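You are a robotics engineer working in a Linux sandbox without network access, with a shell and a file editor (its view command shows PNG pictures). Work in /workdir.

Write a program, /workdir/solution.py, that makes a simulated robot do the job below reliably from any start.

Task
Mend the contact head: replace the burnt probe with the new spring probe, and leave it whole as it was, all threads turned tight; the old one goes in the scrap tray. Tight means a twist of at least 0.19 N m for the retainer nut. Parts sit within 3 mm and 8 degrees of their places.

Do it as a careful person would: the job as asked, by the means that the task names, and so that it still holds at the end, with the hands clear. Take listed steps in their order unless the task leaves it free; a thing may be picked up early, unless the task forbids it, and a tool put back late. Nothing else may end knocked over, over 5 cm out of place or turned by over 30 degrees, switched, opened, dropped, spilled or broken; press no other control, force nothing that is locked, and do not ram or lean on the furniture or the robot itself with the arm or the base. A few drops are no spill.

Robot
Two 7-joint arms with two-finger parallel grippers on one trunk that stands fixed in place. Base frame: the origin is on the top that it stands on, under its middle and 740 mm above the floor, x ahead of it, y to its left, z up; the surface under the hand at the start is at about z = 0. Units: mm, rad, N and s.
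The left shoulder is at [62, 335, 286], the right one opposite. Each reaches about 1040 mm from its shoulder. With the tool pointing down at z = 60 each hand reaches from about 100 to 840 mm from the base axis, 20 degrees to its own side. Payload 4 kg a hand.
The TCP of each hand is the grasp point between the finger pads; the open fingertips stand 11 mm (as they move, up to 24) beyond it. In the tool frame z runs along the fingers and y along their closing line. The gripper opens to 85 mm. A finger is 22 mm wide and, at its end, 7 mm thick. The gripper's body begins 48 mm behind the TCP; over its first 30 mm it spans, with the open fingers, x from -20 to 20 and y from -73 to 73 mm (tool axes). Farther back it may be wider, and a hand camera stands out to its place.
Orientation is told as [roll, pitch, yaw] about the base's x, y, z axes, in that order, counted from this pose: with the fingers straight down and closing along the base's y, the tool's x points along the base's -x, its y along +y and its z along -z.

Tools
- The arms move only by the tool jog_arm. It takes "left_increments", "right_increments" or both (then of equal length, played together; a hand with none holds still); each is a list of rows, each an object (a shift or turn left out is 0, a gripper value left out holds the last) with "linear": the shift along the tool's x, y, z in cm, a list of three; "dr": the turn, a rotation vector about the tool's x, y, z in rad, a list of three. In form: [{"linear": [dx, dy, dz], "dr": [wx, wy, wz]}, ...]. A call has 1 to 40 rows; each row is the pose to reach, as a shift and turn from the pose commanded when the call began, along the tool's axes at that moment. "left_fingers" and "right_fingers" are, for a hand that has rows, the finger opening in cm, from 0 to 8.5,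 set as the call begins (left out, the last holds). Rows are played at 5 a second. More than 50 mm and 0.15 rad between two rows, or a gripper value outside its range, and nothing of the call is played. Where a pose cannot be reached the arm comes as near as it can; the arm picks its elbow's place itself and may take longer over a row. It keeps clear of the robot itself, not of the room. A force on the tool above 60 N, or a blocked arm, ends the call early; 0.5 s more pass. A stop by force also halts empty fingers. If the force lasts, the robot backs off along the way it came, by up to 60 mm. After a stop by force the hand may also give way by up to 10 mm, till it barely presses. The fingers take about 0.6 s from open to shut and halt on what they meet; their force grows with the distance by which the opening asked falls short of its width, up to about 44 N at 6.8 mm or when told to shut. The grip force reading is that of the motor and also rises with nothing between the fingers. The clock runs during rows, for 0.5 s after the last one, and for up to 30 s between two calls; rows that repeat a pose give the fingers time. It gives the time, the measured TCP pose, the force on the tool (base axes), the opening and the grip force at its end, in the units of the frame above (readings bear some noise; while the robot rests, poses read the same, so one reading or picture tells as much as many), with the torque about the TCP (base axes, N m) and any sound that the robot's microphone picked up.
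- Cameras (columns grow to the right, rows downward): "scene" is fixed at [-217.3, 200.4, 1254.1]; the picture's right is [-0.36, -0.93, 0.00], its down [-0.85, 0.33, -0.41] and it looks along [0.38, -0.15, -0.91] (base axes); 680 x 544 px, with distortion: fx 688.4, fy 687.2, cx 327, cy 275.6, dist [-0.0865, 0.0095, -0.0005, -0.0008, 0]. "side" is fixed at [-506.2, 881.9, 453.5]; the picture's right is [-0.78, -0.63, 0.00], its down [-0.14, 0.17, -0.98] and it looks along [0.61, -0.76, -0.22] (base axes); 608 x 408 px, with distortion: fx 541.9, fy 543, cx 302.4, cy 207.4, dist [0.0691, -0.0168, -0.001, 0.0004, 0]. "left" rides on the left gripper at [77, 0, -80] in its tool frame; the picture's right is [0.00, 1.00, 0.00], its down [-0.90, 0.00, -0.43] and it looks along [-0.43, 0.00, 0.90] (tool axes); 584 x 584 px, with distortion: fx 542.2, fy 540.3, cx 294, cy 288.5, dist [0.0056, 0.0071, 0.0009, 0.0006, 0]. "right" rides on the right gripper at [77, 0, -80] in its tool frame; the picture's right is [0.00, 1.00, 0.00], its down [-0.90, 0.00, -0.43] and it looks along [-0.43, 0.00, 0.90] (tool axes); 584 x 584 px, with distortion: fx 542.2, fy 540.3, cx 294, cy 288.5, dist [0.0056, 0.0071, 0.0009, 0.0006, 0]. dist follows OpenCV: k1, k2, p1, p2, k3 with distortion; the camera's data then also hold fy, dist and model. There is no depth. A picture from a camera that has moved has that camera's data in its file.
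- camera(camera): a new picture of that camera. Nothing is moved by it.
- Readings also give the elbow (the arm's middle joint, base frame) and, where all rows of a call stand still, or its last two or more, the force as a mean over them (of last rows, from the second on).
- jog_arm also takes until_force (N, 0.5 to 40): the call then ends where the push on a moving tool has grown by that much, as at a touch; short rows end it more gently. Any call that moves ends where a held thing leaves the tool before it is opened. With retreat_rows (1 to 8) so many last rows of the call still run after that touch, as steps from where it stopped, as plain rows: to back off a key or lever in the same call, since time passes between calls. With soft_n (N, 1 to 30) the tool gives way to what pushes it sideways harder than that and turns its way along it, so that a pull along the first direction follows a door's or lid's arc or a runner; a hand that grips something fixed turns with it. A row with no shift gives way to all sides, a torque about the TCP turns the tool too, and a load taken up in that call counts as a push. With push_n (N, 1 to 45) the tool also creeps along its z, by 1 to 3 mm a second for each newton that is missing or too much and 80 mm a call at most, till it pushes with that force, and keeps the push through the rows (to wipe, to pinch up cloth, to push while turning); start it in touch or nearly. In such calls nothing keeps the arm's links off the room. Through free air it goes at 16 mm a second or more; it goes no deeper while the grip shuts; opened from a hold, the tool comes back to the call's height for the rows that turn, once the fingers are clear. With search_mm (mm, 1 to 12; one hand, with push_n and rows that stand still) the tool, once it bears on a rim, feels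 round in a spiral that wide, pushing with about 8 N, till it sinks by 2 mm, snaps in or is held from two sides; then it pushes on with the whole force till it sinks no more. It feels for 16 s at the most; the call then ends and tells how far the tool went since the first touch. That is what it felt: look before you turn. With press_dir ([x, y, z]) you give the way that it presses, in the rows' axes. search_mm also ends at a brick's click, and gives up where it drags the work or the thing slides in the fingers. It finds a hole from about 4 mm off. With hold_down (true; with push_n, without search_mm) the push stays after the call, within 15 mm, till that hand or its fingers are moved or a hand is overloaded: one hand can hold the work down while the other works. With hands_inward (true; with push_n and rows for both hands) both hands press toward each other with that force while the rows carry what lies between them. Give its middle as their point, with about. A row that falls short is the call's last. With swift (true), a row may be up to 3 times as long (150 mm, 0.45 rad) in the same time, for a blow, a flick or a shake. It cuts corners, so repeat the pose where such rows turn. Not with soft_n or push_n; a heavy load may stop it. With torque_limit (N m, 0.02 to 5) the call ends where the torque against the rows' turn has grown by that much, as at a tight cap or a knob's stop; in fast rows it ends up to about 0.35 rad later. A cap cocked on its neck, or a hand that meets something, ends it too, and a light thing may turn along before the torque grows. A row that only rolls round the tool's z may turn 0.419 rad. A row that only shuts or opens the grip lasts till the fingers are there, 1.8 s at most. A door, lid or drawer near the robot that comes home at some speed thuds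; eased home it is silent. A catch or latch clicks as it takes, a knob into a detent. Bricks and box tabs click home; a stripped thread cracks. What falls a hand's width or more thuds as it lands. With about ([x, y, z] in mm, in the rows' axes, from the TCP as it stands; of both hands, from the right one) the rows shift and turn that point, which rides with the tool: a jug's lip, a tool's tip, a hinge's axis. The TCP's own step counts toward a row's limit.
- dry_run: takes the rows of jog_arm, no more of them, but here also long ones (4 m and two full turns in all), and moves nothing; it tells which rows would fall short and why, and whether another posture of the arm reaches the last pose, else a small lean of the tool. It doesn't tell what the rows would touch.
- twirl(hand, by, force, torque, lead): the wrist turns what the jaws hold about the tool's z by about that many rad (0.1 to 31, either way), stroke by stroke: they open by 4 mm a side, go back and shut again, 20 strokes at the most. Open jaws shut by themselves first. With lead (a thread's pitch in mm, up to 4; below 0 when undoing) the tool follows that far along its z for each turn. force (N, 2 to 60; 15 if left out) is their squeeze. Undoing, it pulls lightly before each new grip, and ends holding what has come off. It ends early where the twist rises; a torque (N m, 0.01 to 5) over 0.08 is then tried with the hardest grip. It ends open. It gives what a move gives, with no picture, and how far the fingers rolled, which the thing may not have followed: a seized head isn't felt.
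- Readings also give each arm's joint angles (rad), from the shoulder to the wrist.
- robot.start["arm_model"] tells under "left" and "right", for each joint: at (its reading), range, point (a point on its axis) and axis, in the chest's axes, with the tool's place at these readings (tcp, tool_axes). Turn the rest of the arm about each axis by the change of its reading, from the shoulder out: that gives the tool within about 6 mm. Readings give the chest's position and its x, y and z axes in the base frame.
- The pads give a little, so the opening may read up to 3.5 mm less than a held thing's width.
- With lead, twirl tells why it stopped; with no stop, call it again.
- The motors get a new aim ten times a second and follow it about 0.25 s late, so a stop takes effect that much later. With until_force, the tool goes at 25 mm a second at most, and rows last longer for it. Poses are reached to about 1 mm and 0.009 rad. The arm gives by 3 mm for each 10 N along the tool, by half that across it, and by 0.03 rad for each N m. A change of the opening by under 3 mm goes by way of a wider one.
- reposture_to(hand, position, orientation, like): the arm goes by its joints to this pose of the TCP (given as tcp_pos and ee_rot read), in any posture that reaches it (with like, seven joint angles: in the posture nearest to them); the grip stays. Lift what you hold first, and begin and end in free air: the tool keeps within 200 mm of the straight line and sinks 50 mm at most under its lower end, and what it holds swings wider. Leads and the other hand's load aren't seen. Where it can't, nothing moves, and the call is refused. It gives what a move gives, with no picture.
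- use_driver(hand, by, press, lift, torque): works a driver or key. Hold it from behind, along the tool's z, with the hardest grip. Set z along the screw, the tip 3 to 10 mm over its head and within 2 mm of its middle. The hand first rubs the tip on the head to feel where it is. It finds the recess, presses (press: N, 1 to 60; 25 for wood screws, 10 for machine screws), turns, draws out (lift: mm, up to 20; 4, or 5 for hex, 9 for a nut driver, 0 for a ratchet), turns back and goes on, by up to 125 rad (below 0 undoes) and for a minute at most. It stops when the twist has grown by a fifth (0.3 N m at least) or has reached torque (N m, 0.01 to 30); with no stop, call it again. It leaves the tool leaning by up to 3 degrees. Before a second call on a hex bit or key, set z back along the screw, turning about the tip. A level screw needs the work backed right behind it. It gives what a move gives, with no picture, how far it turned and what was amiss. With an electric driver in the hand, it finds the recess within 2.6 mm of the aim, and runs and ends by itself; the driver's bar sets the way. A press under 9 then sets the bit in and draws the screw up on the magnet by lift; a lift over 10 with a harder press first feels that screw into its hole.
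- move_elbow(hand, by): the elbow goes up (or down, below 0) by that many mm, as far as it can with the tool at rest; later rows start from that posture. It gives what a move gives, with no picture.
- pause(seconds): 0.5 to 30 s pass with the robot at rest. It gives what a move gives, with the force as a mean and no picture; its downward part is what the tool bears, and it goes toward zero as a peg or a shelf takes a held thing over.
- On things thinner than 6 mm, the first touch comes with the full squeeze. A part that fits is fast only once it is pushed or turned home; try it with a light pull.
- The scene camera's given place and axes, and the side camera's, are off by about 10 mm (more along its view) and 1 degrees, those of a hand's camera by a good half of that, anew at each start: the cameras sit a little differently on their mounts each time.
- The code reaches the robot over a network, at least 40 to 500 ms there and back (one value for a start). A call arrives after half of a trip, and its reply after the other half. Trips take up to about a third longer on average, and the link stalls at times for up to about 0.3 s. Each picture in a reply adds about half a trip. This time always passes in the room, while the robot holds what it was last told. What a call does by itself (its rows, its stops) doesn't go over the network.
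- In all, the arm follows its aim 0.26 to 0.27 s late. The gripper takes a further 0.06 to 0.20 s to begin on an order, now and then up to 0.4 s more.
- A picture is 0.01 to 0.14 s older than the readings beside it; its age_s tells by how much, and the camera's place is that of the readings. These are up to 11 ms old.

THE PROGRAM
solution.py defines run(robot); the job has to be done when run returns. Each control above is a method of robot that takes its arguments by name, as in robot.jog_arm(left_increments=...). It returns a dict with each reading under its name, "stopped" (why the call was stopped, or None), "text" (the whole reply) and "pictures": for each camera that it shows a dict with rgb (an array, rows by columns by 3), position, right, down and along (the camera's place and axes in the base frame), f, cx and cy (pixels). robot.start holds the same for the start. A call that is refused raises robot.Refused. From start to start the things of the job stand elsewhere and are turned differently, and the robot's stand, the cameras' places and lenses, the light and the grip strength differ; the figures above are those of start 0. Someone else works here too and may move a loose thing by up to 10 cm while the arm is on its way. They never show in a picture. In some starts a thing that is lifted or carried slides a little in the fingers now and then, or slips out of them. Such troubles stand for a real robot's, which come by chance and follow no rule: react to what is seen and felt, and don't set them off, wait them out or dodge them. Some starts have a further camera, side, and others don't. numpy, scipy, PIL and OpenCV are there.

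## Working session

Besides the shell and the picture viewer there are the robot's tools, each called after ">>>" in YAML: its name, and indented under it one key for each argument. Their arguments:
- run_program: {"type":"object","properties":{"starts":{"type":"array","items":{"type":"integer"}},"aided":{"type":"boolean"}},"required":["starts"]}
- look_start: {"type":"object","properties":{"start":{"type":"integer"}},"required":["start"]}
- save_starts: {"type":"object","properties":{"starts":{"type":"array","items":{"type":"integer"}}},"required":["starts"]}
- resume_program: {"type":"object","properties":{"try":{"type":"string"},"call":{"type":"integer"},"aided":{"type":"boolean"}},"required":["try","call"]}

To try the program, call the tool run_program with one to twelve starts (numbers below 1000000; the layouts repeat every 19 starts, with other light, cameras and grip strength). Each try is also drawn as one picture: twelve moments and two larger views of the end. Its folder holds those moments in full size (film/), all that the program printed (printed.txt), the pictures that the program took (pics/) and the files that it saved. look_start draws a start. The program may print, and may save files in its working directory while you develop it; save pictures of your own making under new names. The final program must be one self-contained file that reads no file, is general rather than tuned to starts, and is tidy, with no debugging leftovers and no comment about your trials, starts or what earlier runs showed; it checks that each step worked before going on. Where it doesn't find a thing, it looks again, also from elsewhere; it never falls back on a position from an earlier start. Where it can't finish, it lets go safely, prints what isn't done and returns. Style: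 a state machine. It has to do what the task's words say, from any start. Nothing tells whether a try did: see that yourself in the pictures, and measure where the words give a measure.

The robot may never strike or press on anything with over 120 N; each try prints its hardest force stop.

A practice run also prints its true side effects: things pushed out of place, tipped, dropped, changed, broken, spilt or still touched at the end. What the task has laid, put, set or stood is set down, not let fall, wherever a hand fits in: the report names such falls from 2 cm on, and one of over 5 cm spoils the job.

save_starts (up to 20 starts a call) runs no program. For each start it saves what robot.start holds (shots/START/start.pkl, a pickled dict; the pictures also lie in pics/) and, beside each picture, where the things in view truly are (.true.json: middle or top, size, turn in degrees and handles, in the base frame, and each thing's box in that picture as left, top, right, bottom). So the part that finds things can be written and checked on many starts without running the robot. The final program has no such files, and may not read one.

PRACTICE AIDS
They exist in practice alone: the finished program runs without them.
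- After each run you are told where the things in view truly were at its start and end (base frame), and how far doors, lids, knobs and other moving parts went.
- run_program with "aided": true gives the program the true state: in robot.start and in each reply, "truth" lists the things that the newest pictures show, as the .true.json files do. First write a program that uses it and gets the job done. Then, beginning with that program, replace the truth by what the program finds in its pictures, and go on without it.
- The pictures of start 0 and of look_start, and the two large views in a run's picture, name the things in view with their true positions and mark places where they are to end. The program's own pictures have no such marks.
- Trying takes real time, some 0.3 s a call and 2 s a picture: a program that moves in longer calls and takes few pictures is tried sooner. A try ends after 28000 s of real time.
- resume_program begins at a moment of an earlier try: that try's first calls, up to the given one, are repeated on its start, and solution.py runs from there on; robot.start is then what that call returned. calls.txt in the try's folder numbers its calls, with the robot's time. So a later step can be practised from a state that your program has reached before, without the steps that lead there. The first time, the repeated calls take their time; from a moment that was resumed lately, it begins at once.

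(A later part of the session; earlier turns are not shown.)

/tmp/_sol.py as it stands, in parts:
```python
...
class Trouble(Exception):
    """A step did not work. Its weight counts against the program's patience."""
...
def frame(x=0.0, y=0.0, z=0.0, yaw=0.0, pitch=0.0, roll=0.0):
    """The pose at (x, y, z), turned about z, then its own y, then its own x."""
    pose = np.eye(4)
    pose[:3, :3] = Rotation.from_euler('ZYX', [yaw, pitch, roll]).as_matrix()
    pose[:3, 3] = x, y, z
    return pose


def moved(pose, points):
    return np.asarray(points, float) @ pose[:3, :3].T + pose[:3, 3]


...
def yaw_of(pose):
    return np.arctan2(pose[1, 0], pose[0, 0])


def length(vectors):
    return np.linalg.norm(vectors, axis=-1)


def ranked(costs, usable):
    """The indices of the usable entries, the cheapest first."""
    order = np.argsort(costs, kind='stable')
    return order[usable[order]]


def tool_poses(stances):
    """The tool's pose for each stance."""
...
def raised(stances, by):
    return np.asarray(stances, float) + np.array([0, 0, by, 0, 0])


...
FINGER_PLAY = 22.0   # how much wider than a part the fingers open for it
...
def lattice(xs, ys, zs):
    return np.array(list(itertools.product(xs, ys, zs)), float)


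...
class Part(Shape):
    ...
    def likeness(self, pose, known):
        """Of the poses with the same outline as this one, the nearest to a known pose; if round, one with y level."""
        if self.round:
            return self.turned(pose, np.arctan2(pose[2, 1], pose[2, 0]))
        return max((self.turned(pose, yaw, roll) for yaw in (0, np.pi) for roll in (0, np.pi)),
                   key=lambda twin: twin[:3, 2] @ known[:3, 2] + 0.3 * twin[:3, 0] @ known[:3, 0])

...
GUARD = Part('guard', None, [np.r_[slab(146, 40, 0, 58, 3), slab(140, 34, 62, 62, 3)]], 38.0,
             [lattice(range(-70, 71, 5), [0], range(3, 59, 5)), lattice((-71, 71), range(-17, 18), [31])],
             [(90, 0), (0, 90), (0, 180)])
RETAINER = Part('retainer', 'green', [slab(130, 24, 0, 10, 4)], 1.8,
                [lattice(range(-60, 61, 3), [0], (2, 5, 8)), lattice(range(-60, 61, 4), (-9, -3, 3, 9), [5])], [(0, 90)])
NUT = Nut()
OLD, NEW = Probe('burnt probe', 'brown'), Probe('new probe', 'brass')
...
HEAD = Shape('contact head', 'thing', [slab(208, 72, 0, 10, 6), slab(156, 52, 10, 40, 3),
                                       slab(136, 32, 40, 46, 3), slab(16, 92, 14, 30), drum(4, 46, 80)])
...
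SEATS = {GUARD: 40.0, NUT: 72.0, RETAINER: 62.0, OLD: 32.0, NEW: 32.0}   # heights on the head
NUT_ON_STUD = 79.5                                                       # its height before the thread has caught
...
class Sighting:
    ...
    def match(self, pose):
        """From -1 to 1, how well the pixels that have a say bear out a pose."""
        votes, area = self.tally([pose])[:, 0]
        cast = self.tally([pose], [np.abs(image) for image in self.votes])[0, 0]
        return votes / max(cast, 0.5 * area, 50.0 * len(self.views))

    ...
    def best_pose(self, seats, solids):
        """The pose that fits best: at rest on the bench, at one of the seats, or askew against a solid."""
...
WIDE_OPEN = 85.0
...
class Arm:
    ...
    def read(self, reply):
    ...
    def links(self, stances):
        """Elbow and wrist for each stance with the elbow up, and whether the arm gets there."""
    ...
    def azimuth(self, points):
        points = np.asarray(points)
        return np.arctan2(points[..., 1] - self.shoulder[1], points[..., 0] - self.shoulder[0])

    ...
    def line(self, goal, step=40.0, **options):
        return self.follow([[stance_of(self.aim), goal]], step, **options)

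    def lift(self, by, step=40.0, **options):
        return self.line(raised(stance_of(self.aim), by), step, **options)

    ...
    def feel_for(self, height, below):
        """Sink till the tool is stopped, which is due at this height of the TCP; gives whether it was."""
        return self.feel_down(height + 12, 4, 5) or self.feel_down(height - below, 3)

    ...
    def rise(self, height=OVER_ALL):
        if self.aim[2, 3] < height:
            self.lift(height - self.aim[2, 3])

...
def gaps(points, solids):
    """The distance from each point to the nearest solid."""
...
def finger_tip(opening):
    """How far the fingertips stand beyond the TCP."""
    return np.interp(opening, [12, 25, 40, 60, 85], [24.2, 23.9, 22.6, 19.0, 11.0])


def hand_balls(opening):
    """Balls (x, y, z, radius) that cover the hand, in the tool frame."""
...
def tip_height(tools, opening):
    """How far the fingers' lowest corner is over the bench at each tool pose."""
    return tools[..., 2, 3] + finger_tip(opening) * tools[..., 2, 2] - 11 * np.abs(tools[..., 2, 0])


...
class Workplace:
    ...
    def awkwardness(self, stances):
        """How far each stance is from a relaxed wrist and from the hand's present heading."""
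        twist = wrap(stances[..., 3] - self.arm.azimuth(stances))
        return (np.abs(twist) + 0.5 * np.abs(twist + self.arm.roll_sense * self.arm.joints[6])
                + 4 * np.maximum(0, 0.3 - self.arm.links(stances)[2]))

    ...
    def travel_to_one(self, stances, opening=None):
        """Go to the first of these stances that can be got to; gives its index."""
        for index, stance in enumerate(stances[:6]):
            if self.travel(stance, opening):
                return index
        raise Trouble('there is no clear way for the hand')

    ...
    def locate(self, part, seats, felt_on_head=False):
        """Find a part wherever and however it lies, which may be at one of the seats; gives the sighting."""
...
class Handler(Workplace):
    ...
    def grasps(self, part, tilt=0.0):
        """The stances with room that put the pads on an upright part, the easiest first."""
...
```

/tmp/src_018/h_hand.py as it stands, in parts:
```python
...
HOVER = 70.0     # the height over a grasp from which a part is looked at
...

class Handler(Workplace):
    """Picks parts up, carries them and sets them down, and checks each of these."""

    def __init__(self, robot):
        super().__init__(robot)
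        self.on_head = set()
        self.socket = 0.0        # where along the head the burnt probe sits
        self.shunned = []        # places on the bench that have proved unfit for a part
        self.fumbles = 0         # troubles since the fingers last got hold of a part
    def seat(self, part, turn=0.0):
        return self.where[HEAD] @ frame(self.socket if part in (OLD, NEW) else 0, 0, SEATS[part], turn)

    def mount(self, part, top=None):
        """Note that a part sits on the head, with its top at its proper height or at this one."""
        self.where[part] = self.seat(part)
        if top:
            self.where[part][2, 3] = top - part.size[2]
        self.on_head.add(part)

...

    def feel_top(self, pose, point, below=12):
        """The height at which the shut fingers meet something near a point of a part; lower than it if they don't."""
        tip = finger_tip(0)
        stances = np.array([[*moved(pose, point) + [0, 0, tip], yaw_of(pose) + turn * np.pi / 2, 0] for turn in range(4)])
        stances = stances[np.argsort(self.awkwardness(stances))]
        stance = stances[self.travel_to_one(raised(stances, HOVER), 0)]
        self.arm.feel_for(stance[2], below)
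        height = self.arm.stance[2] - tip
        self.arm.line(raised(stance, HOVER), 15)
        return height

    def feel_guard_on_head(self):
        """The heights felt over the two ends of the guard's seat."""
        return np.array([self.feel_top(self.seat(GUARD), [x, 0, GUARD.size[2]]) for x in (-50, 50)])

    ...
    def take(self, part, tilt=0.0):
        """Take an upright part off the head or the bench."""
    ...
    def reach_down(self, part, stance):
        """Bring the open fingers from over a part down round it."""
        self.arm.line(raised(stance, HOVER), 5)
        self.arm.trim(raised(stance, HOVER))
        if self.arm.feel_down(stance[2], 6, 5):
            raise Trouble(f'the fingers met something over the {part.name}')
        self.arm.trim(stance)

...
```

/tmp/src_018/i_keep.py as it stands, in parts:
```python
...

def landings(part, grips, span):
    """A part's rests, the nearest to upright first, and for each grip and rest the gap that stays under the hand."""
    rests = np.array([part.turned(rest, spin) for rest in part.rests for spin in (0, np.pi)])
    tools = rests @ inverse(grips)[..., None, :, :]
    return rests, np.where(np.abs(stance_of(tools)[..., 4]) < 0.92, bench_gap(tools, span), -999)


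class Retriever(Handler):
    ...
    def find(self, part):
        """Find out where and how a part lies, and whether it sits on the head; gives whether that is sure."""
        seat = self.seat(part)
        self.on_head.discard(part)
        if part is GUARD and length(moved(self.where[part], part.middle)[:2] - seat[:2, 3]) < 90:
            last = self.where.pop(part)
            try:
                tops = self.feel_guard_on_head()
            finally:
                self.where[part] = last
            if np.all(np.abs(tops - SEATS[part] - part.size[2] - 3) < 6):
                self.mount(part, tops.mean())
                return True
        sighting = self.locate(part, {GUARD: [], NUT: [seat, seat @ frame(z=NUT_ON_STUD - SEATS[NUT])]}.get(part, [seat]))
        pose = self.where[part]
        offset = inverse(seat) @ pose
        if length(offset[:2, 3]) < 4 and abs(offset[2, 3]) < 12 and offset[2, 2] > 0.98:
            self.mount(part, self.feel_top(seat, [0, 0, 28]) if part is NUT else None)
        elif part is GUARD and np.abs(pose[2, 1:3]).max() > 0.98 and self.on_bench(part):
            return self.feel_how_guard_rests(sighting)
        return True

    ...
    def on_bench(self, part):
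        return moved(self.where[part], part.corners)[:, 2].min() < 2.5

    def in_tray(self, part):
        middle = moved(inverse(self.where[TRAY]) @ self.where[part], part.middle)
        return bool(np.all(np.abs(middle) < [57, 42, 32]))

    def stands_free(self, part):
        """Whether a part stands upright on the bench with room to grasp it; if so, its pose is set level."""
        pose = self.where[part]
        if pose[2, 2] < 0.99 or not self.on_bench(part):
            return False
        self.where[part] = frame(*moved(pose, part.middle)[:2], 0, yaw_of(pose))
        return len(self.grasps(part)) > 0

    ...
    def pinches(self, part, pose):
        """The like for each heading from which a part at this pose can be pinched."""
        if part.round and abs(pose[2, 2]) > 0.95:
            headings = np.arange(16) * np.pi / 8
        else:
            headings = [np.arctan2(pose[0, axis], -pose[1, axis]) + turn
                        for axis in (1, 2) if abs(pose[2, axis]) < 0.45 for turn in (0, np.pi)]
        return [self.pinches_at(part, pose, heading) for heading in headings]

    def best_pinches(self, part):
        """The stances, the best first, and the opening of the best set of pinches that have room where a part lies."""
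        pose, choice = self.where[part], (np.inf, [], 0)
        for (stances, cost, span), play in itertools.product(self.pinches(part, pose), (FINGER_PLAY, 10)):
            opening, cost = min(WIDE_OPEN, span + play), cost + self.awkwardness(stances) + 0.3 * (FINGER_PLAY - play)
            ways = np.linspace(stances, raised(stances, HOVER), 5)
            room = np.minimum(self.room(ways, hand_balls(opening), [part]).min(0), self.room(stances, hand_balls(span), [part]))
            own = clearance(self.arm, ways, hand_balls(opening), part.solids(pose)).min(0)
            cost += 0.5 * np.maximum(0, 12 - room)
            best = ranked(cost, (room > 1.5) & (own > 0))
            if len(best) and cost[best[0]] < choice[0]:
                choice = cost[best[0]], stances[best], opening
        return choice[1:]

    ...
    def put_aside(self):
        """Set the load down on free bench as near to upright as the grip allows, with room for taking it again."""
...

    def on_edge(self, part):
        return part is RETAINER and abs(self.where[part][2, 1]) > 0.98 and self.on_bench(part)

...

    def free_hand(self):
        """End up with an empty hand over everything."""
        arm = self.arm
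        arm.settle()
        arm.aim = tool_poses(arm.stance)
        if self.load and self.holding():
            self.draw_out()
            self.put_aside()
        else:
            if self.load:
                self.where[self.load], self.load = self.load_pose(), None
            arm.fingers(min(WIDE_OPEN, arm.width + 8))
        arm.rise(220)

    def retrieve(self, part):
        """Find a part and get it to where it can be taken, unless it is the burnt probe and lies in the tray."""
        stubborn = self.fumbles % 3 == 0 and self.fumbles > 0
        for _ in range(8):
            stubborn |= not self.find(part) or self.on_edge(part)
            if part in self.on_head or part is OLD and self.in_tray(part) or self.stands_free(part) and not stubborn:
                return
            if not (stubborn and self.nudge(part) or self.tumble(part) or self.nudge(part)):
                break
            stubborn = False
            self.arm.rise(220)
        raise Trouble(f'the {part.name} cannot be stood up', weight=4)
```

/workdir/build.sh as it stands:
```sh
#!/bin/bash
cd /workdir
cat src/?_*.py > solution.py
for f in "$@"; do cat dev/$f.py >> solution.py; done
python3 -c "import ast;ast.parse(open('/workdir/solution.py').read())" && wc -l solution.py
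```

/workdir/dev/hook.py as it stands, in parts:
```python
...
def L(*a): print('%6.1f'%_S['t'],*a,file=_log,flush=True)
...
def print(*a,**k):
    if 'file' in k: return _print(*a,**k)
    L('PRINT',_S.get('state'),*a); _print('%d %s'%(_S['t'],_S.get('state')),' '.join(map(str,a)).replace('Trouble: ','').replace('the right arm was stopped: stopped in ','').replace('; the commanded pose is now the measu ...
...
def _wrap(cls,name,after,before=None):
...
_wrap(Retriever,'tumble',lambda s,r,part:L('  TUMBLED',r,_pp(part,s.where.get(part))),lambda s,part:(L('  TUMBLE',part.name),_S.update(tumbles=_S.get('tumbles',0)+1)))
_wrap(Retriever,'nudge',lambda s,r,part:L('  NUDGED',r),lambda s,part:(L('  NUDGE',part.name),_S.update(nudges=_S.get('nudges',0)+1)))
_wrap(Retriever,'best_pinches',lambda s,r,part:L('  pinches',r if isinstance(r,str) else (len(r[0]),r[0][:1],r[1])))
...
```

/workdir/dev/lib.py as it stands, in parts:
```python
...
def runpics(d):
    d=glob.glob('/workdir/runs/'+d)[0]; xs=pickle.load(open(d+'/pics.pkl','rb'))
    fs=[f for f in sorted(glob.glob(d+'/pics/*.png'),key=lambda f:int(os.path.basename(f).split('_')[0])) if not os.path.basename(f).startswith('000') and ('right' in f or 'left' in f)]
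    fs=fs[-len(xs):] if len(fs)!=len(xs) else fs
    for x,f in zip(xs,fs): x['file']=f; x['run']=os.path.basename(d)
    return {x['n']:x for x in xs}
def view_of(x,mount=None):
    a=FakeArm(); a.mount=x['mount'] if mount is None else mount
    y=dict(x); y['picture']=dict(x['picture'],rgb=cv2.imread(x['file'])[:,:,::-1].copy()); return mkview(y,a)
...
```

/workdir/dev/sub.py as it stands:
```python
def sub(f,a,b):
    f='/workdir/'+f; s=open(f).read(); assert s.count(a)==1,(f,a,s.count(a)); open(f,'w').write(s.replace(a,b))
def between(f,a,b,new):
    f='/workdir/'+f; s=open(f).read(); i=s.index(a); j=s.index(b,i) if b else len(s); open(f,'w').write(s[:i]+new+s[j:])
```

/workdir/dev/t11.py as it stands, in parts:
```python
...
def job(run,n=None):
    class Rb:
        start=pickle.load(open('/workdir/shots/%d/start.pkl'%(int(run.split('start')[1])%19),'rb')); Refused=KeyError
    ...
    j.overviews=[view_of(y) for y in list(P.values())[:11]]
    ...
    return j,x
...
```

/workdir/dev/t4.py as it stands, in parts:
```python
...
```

View /workdir/v/m.png

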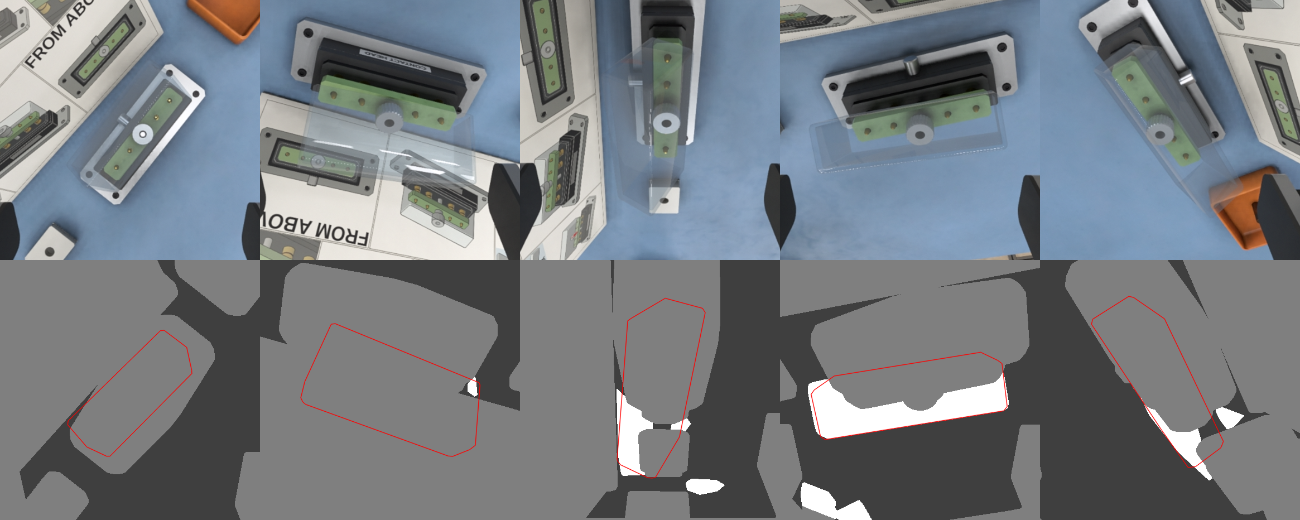

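```bash
cd /workdir; cat > /tmp/p.py <<'E'
exec(open('/workdir/dev/sub.py').read())
between('src/h_hand.py',"    def feel_top(self","    def feel_guard_on_head",'''    def feel_top(self, pose, point, below=12):
        """The height at which the shut fingers meet something near a point of a part; lower than it if they don't."""
        headings, tilts, _ = lattice(yaw_of(pose) + np.arange(4) * np.pi / 2, (0, 0.45, -0.45), [0]).T
        stances = pokes(np.tile(moved(pose, point), (len(tilts), 1)), headings, tilts)
        stances = stances[ranked(self.awkwardness(stances) + 30 * np.abs(tilts),
                                 self.arm.links(np.array([stances, raised(stances, HOVER)]))[2].min(0) > 0)]
        stance = stances[self.travel_to_one(raised(stances, HOVER), 0)]
        self.arm.feel_for(stance[2], below)
        height = moved(pose, point)[2] + self.arm.stance[2] - stance[2]
        self.arm.line(raised(stance, HOVER), 15)
        return height

''')
sub('src/h_hand.py','''class Handler(Workplace):''','''def pokes(points, headings, tilts):
    """Stances that put the shut fingers' ends over these points, with their lowest corner at the points' heights."""
    stances = np.c_[points, headings, tilts]
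    stances[:, :3] -= finger_tip(0) * tool_poses(stances)[:, :3, 2]
    stances[:, 2] += points[:, 2] - tip_height(tool_poses(stances), 0)
    return stances


class Handler(Workplace):''')

between('src/i_keep.py',"        seat = self.seat(part)\n","        pose = self.where[part]\n        offset",'''        seat, felt = self.seat(part), False
        self.on_head.discard(part)
        if part is GUARD and length(moved(self.where[part], part.middle)[:2] - seat[:2, 3]) < 90:
            last = self.where.pop(part)
            try:
                tops = self.feel_guard_on_head()
            finally:
                self.where[part] = last
            over = tops - SEATS[part] - part.size[2]
            if np.all(np.abs(over - 3) < 6):
                self.mount(part, tops.mean())
                return True
            felt = over.max() > -6
        seats = {GUARD: [], NUT: [seat, seat @ frame(z=NUT_ON_STUD - SEATS[NUT])]}.get(part, [seat])
        sighting = self.locate(part, seats, felt)
''')
sub('src/i_keep.py',"if abs(pose[2, axis]) < 0.45 for","if abs(pose[2, axis]) < 0.6 for")
sub('src/i_keep.py',"""(FINGER_PLAY, 10)):
            opening, cost = min(WIDE_OPEN, span + play), cost + self.awkwardness(stances) + 0.3 * (FINGER_PLAY - play)
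""","""plays):
            opening, cost = min(WIDE_OPEN, span + play), cost + self.awkwardness(stances) + 0.3 * (plays[0] - play)
""")
sub('src/i_keep.py',"""        pose, choice = self.where[part], (np.inf, [], 0)
""","""        pose, choice = self.where[part], (np.inf, [], 0)
        plays = (FINGER_PLAY, 10) if self.on_bench(part) else (2 * FINGER_PLAY, FINGER_PLAY, 10)
""")
between('src/i_keep.py',"    def on_edge(self, part):","    def free_hand(self):",'''    def push(self, part, points, angles):
        """Push a part with the shut fingers at one of these points, each in its direction; gives whether one had room.

        The push that leads to open bench in easy reach is the best.
        """
        count, balls, filling = len(points), hand_balls(0), moved(self.where[part], part.filling[::3])
        touches = pokes(np.maximum(points, [-np.inf, -np.inf, 2]), self.random.uniform(0, 2 * np.pi, count),
                        self.random.choice([0, 0, -0.4, 0.4], count))
        ways = np.c_[np.cos(angles), np.sin(angles), np.zeros((count, 3))]
        starts, ends = touches - ways * self.random.uniform(15, 60, (count, 1)), touches + ways * 25
        room = np.minimum(self.room(np.linspace(starts, raised(starts, HOVER), 5), balls).min(0) - 3,
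                          self.room(np.linspace(starts, ends, 8), balls, [part]).min(0))
        solids = self.solids([part])
        freedom = sum(np.minimum(gaps(filling + ways[:, None, :3] * shift, solids).min(1), 30) for shift in (8, 20, 40))
        middle = filling.mean(0)
        outward = np.sign(length(middle[:2] - self.arm.shoulder[:2]) - 500) * np.cos(angles - self.arm.azimuth(middle))
        cost = 3 * self.awkwardness(starts) + 0.2 * length(ends - starts) + 20 * np.abs(starts[:, 4]) + 8 * outward - freedom
        best = ranked(cost, room > 2)
        if len(best):
            index = best[self.travel_to_one(raised(starts[best], HOVER), 0)]
            self.reach_down(part, starts[index])
            self.arm.line(ends[index], 4, until_force=8)
            self.arm.lift(HOVER, 10)
        return len(best) > 0

    def nudge(self, part):
        """Push a part a little way; gives whether there was room for it."""
        points = self.random.choice(moved(self.where[part], part.filling), PUSHES)
        return self.push(part, points + self.random.uniform([-5, -5, -12], [5, 5, -4], (PUSHES, 3)),
                         self.random.uniform(0, 2 * np.pi, PUSHES))

    def topple(self, part):
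        """Push the retainer over if it stands on its edge; gives whether it does and there was room for that."""
        pose = self.where[part]
        if part is not RETAINER or abs(pose[2, 1]) < 0.98 or not self.on_bench(part):
            return False
        points = moved(pose, part.middle + np.outer(self.random.uniform(-25, 25, PUSHES), [1, 0, 0])) + [0, 0, 7]
        return self.push(part, points, yaw_of(pose) + self.random.choice([-np.pi / 2, np.pi / 2], PUSHES))

    def make_room(self, part):
        """Put aside another part that stands close by this one; gives whether there was one."""
        filling = moved(self.where[part], part.filling)
        for other in (GUARD, NUT, RETAINER):
            if (other is not part and gaps(filling, other.solids(self.where[other])).min() < 35
                    and self.stands_free(other)):
                self.shunned.append(self.where[other][:3, 3])
                self.take(other)
                self.put_aside()
                return True
        return False

''')
between('src/i_keep.py',"        stubborn = self.fumbles","        raise Trouble(f'the {part.name} cannot",'''        stubborn = self.fumbles % 3 == 0 and self.fumbles > 0
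        for _ in range(8):
            stubborn |= not self.find(part)
            if part in self.on_head or part is OLD and self.in_tray(part) or self.stands_free(part) and not stubborn:
                return
            remedies = [self.nudge] * stubborn + [self.topple, self.tumble, self.make_room, self.nudge]
            if not any(remedy(part) for remedy in remedies):
                break
            stubborn = False
            self.arm.rise(220)
''')
sub('src/i_keep.py','''def landings(part''','''PUSHES = 2500   # how many random pushes are weighed for one that is made


def landings(part''')
sub('dev/hook.py',"""_wrap(Retriever,'nudge',lambda s,r,part:L('  NUDGED',r),lambda s,part:(L('  NUDGE',part.name),""","""_wrap(Retriever,'make_room',lambda s,r,part:L('  MADE ROOM',r))
_wrap(Retriever,'push',lambda s,r,part,*a:L('  NUDGED',r),lambda s,part,*a:(L('  NUDGE',part.name),""")
E
python3 /tmp/p.py; ./build.sh hook two drop ret
cat > /tmp/x.py <<'E'
import sys; sys.argv=['x','none']
exec(open('/workdir/dev/t11.py').read())
def stub(j):
    j.travel_to_one=lambda st,o=None:(print('ways',len(st),st[:1]),0)[1]; j.reach_down=lambda p,s:print('down',s); j.arm.line=lambda g,*a,**k:print('line',g); j.arm.lift=lambda *a,**k:0
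    j.arm.feel_for=lambda *a:0
j,x=job('018_start91',402); P=runpics('018_start91'); stub(j)
j.on_head.discard(GUARD); j.where.pop(GUARD,None)
S=j.sighting(GUARD,[view_of(P[n]) for n in (392,395,398,402)],j.where[HEAD][:3,3],130); pose=S.best_pose([],j.solids()); print(moved(pose,GUARD.middle),pose[2],S.match(pose))
j.where[GUARD]=GUARD.likeness(pose,np.eye(4)); r=j.best_pinches(GUARD); print(len(r[0]),r[0][:3],r[1])
j,x=job('018_start88'); stub(j); j.on_head.discard(GUARD)
for yaw in (0,0.5,1,1.5,2,2.5):
    j.where[GUARD]=frame(255,407,0,yaw); j.feel_top(j.where[GUARD],[0,0,62])
E
python3 /tmp/x.py;  dev/lg.sh 018_start90 300 700 k | grep -i "locate\|PRINT\|NUDGE" | head -8; grep -n "look #" runs/018_start90/log.txt | tail -1
```

```text
2189 solution.py
[461.11  -2.58  92.77] [ -0.09   0.34  -0.94 121.76] 0.3374232275139508
219 [[430.62   0.22 112.44   6.19  -0.15]
 [503.43  -6.29 108.68   6.19   0.32]
 [504.62  -6.54 109.63   6.19   0.19]] 84.0
ways 1 [[255.   396.47 158.58   1.57   0.45]]
line [255.   396.47 158.58   1.57   0.45]
ways 4 [[260.05 397.76 158.58   2.07   0.45]]
line [260.05 397.76 158.58   2.07   0.45]
ways 1 [[249.31 398.14 158.58   1.     0.45]]
line [249.31 398.14 158.58   1.     0.45]
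ways 1 [[254.26 396.5  158.58   1.5    0.45]]
line [254.26 396.5  158.58   1.5    0.45]
ways 4 [[259.38 397.43 158.58   2.     0.45]]
line [259.38 397.43 158.58   2.     0.45]
ways 1 [[248.7  398.57 158.58   7.21   0.45]]
line [248.7  398.57 158.58   7.21   0.45]
 373.5 PRINT remove_retainer Trouble: dropped on purpose.
 403.5 LOCATE retainer ok ([350.5, 79.3, 12.0], 106, 90) TRUE ([353.0, 71.0, 12.0], -74.0, 90, [0.0, 24.0])
 403.5 NUDGE retainer
 403.5 NUDGED False
 403.5 NUDGE retainer
 403.5 NUDGED False
 403.5 PRINT recover Trouble: the retainer cannot be stood up.
 444.7 LOCATE retainer ok ([355.6, 62.3, 12.0], 106, 90) TRUE ([353.0, 71.0, 12.0], -74.0, 90, [0.0, 24.0])
205: 577.2   look #195 [261.7   98.8  211.6    2.89  -0.15]
```

```bash
cd /workdir; cat > /tmp/p.py <<'E'
exec(open('/workdir/dev/sub.py').read())
sub('src/i_keep.py','''        for other in (GUARD, NUT, RETAINER):
            if (other is not part and gaps(filling, other.solids(self.where[other])).min() < 35
                    and self.stands_free(other)):
''','''        for other in (GUARD, NUT, RETAINER):
            close = other not in (part, *self.on_head) and gaps(filling, other.solids(self.where[other])).min() < 35
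            if close and self.find(other) and self.stands_free(other):
''')
E
python3 /tmp/p.py; ./build.sh hook two drop ret
cat > /tmp/x.py <<'E'
import sys; sys.argv=['x','none']
exec(open('/workdir/dev/t11.py').read())
def stub(j):
    j.travel_to_one=lambda st,o=None:(print('ways',len(st),st[:1]),0)[1]; j.reach_down=lambda p,s:print('down',s); j.arm.line=lambda g,*a,**k:print('line',g); j.arm.lift=lambda *a,**k:0
    j.arm.feel_for=lambda *a:0
j,x=job('018_start90',195); stub(j)
for p in (GUARD,NUT,RETAINER): j.on_head.discard(p)
j.where[RETAINER]=frame(353,71,12,np.radians(106),0,np.pi/2)@frame(z=-5)
print(j.topple(RETAINER),len(j.best_pinches(RETAINER)[0]),j.nudge(RETAINER))
j.find=lambda p:True; j.take=lambda p:print('take',p.name,j.grasps(p)); j.put_aside=lambda:0
print(j.make_room(RETAINER))
E
python3 /tmp/x.py; python3 dev/t1.py '013*' 'new probe'; python3 dev/t1.py '013*' 'new probe' one;  python3 dev/t4.py 'new probe'
```

```text
2189 solution.py
ways 2 [[332.61   8.92 111.02   2.93  -0.4 ]]
down [332.61   8.92  41.02   2.93  -0.4 ]
line [344.33  83.39  41.02   2.93  -0.4 ]
False 0 True
take guard [[397.7   76.2   60.6    1.57   0.  ]
 [397.7   76.2   60.6    4.71   0.  ]]
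True
new p 59 err [ 0.1 -0.2  0. ] tilt 90/90 z 6 match 0.70 0.59 9.8s seen
new p 61 err [0.2 0.1 0. ] tilt 90/90 z 6 match 0.65 0.58 10.4s seen
new p 62 err [0.3 0.4 0. ] tilt 90/90 z 6 match 0.66 0.62 10.5s seen
new p 63 err [-0.2  0.1 -1.2] tilt 1/0 z 69 match 0.84 0.63 7.6s seen
new p 59 err [-0.1  0.3  0. ] tilt 90/90 z 6 match 0.75 0.66 0.4s seen
new p 61 err [0.4 0.6 0. ] tilt 90/90 z 6 match 0.58 0.46 0.4s seen
new p 62 err [0.3 0.4 0. ] tilt 90/90 z 6 match 0.59 0.53 0.4s seen
new p 63 err [ -0.7   2.8 -46. ] tilt 0/0 z 69 match 0.86 0.65 0.4s seen
new p guard 57 single 0.00 0.00 [259.1 181.2] multi 0.00 0.00 [412.3 -26.2  -0. ]
new p guard 58 single 0.00 0.00 [371.1 -61.3] multi 0.00 0.00 [53.1 31.6  0. ]
new p guard 59 single 0.00 0.00 [ 324.6 -211.9] multi 0.00 0.00 [50.9 48.5  0. ]
new p guard 60 single 0.00 0.00 [ 608. -329.] multi 0.00 0.00 [536.9 -59.3   0. ]
new p guard 61 single 0.00 0.00 [ 561.5 -272.9] multi 0.00 nan [ 909.8 -170.9    6. ]
new p guard 62 single 0.00 0.00 [ 556.2 -184.2] multi 0.00 0.00 [ 373.5 -173.8    0. ]
new p guard 63 single 0.00 0.00 [487.4  79.8] multi 0.00 0.00 [476.6  36.2   0. ]
new p guard 64 single 0.00 0.00 [280.9 -24.4] multi 0.00 0.00 [41.8 46.2  0. ]
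new p guard 65 single 0.00 0.00 [417.6  21.5] multi 0.00 0.00 [428.3 147.9   0. ]
new p guard 66 single 0.00 0.00 [472.8 126.8] multi 0.00 0.00 [431.6  -4.7  78.1]
new p guard 67 single 0.00 0.00 [ 473.  -154.2] multi 0.00 0.00 [544.2   2.1   0. ]
new p guard 68 single 0.00 0.00 [ 363.1 -155.2] multi 0.00 0.00 [221.   59.9  33.1]/workdir/dev/t4.py:13: RuntimeWarning: invalid value encountered in divide
  print(name[:5],other[:5],run[-2:],'single %.2f %.2f'%(one.match(p1),np.divide(*one.tally([p1])[:,0])),p1[:2,3],'multi %.2f %.2f'%(S.match(pose),np.divide(*S.tally([pose])[:,0])),pose[:3,3],flush=True)
```

```bash
cd /workdir; ./build.sh hook two drop
```

```text
2188 solution.py
```

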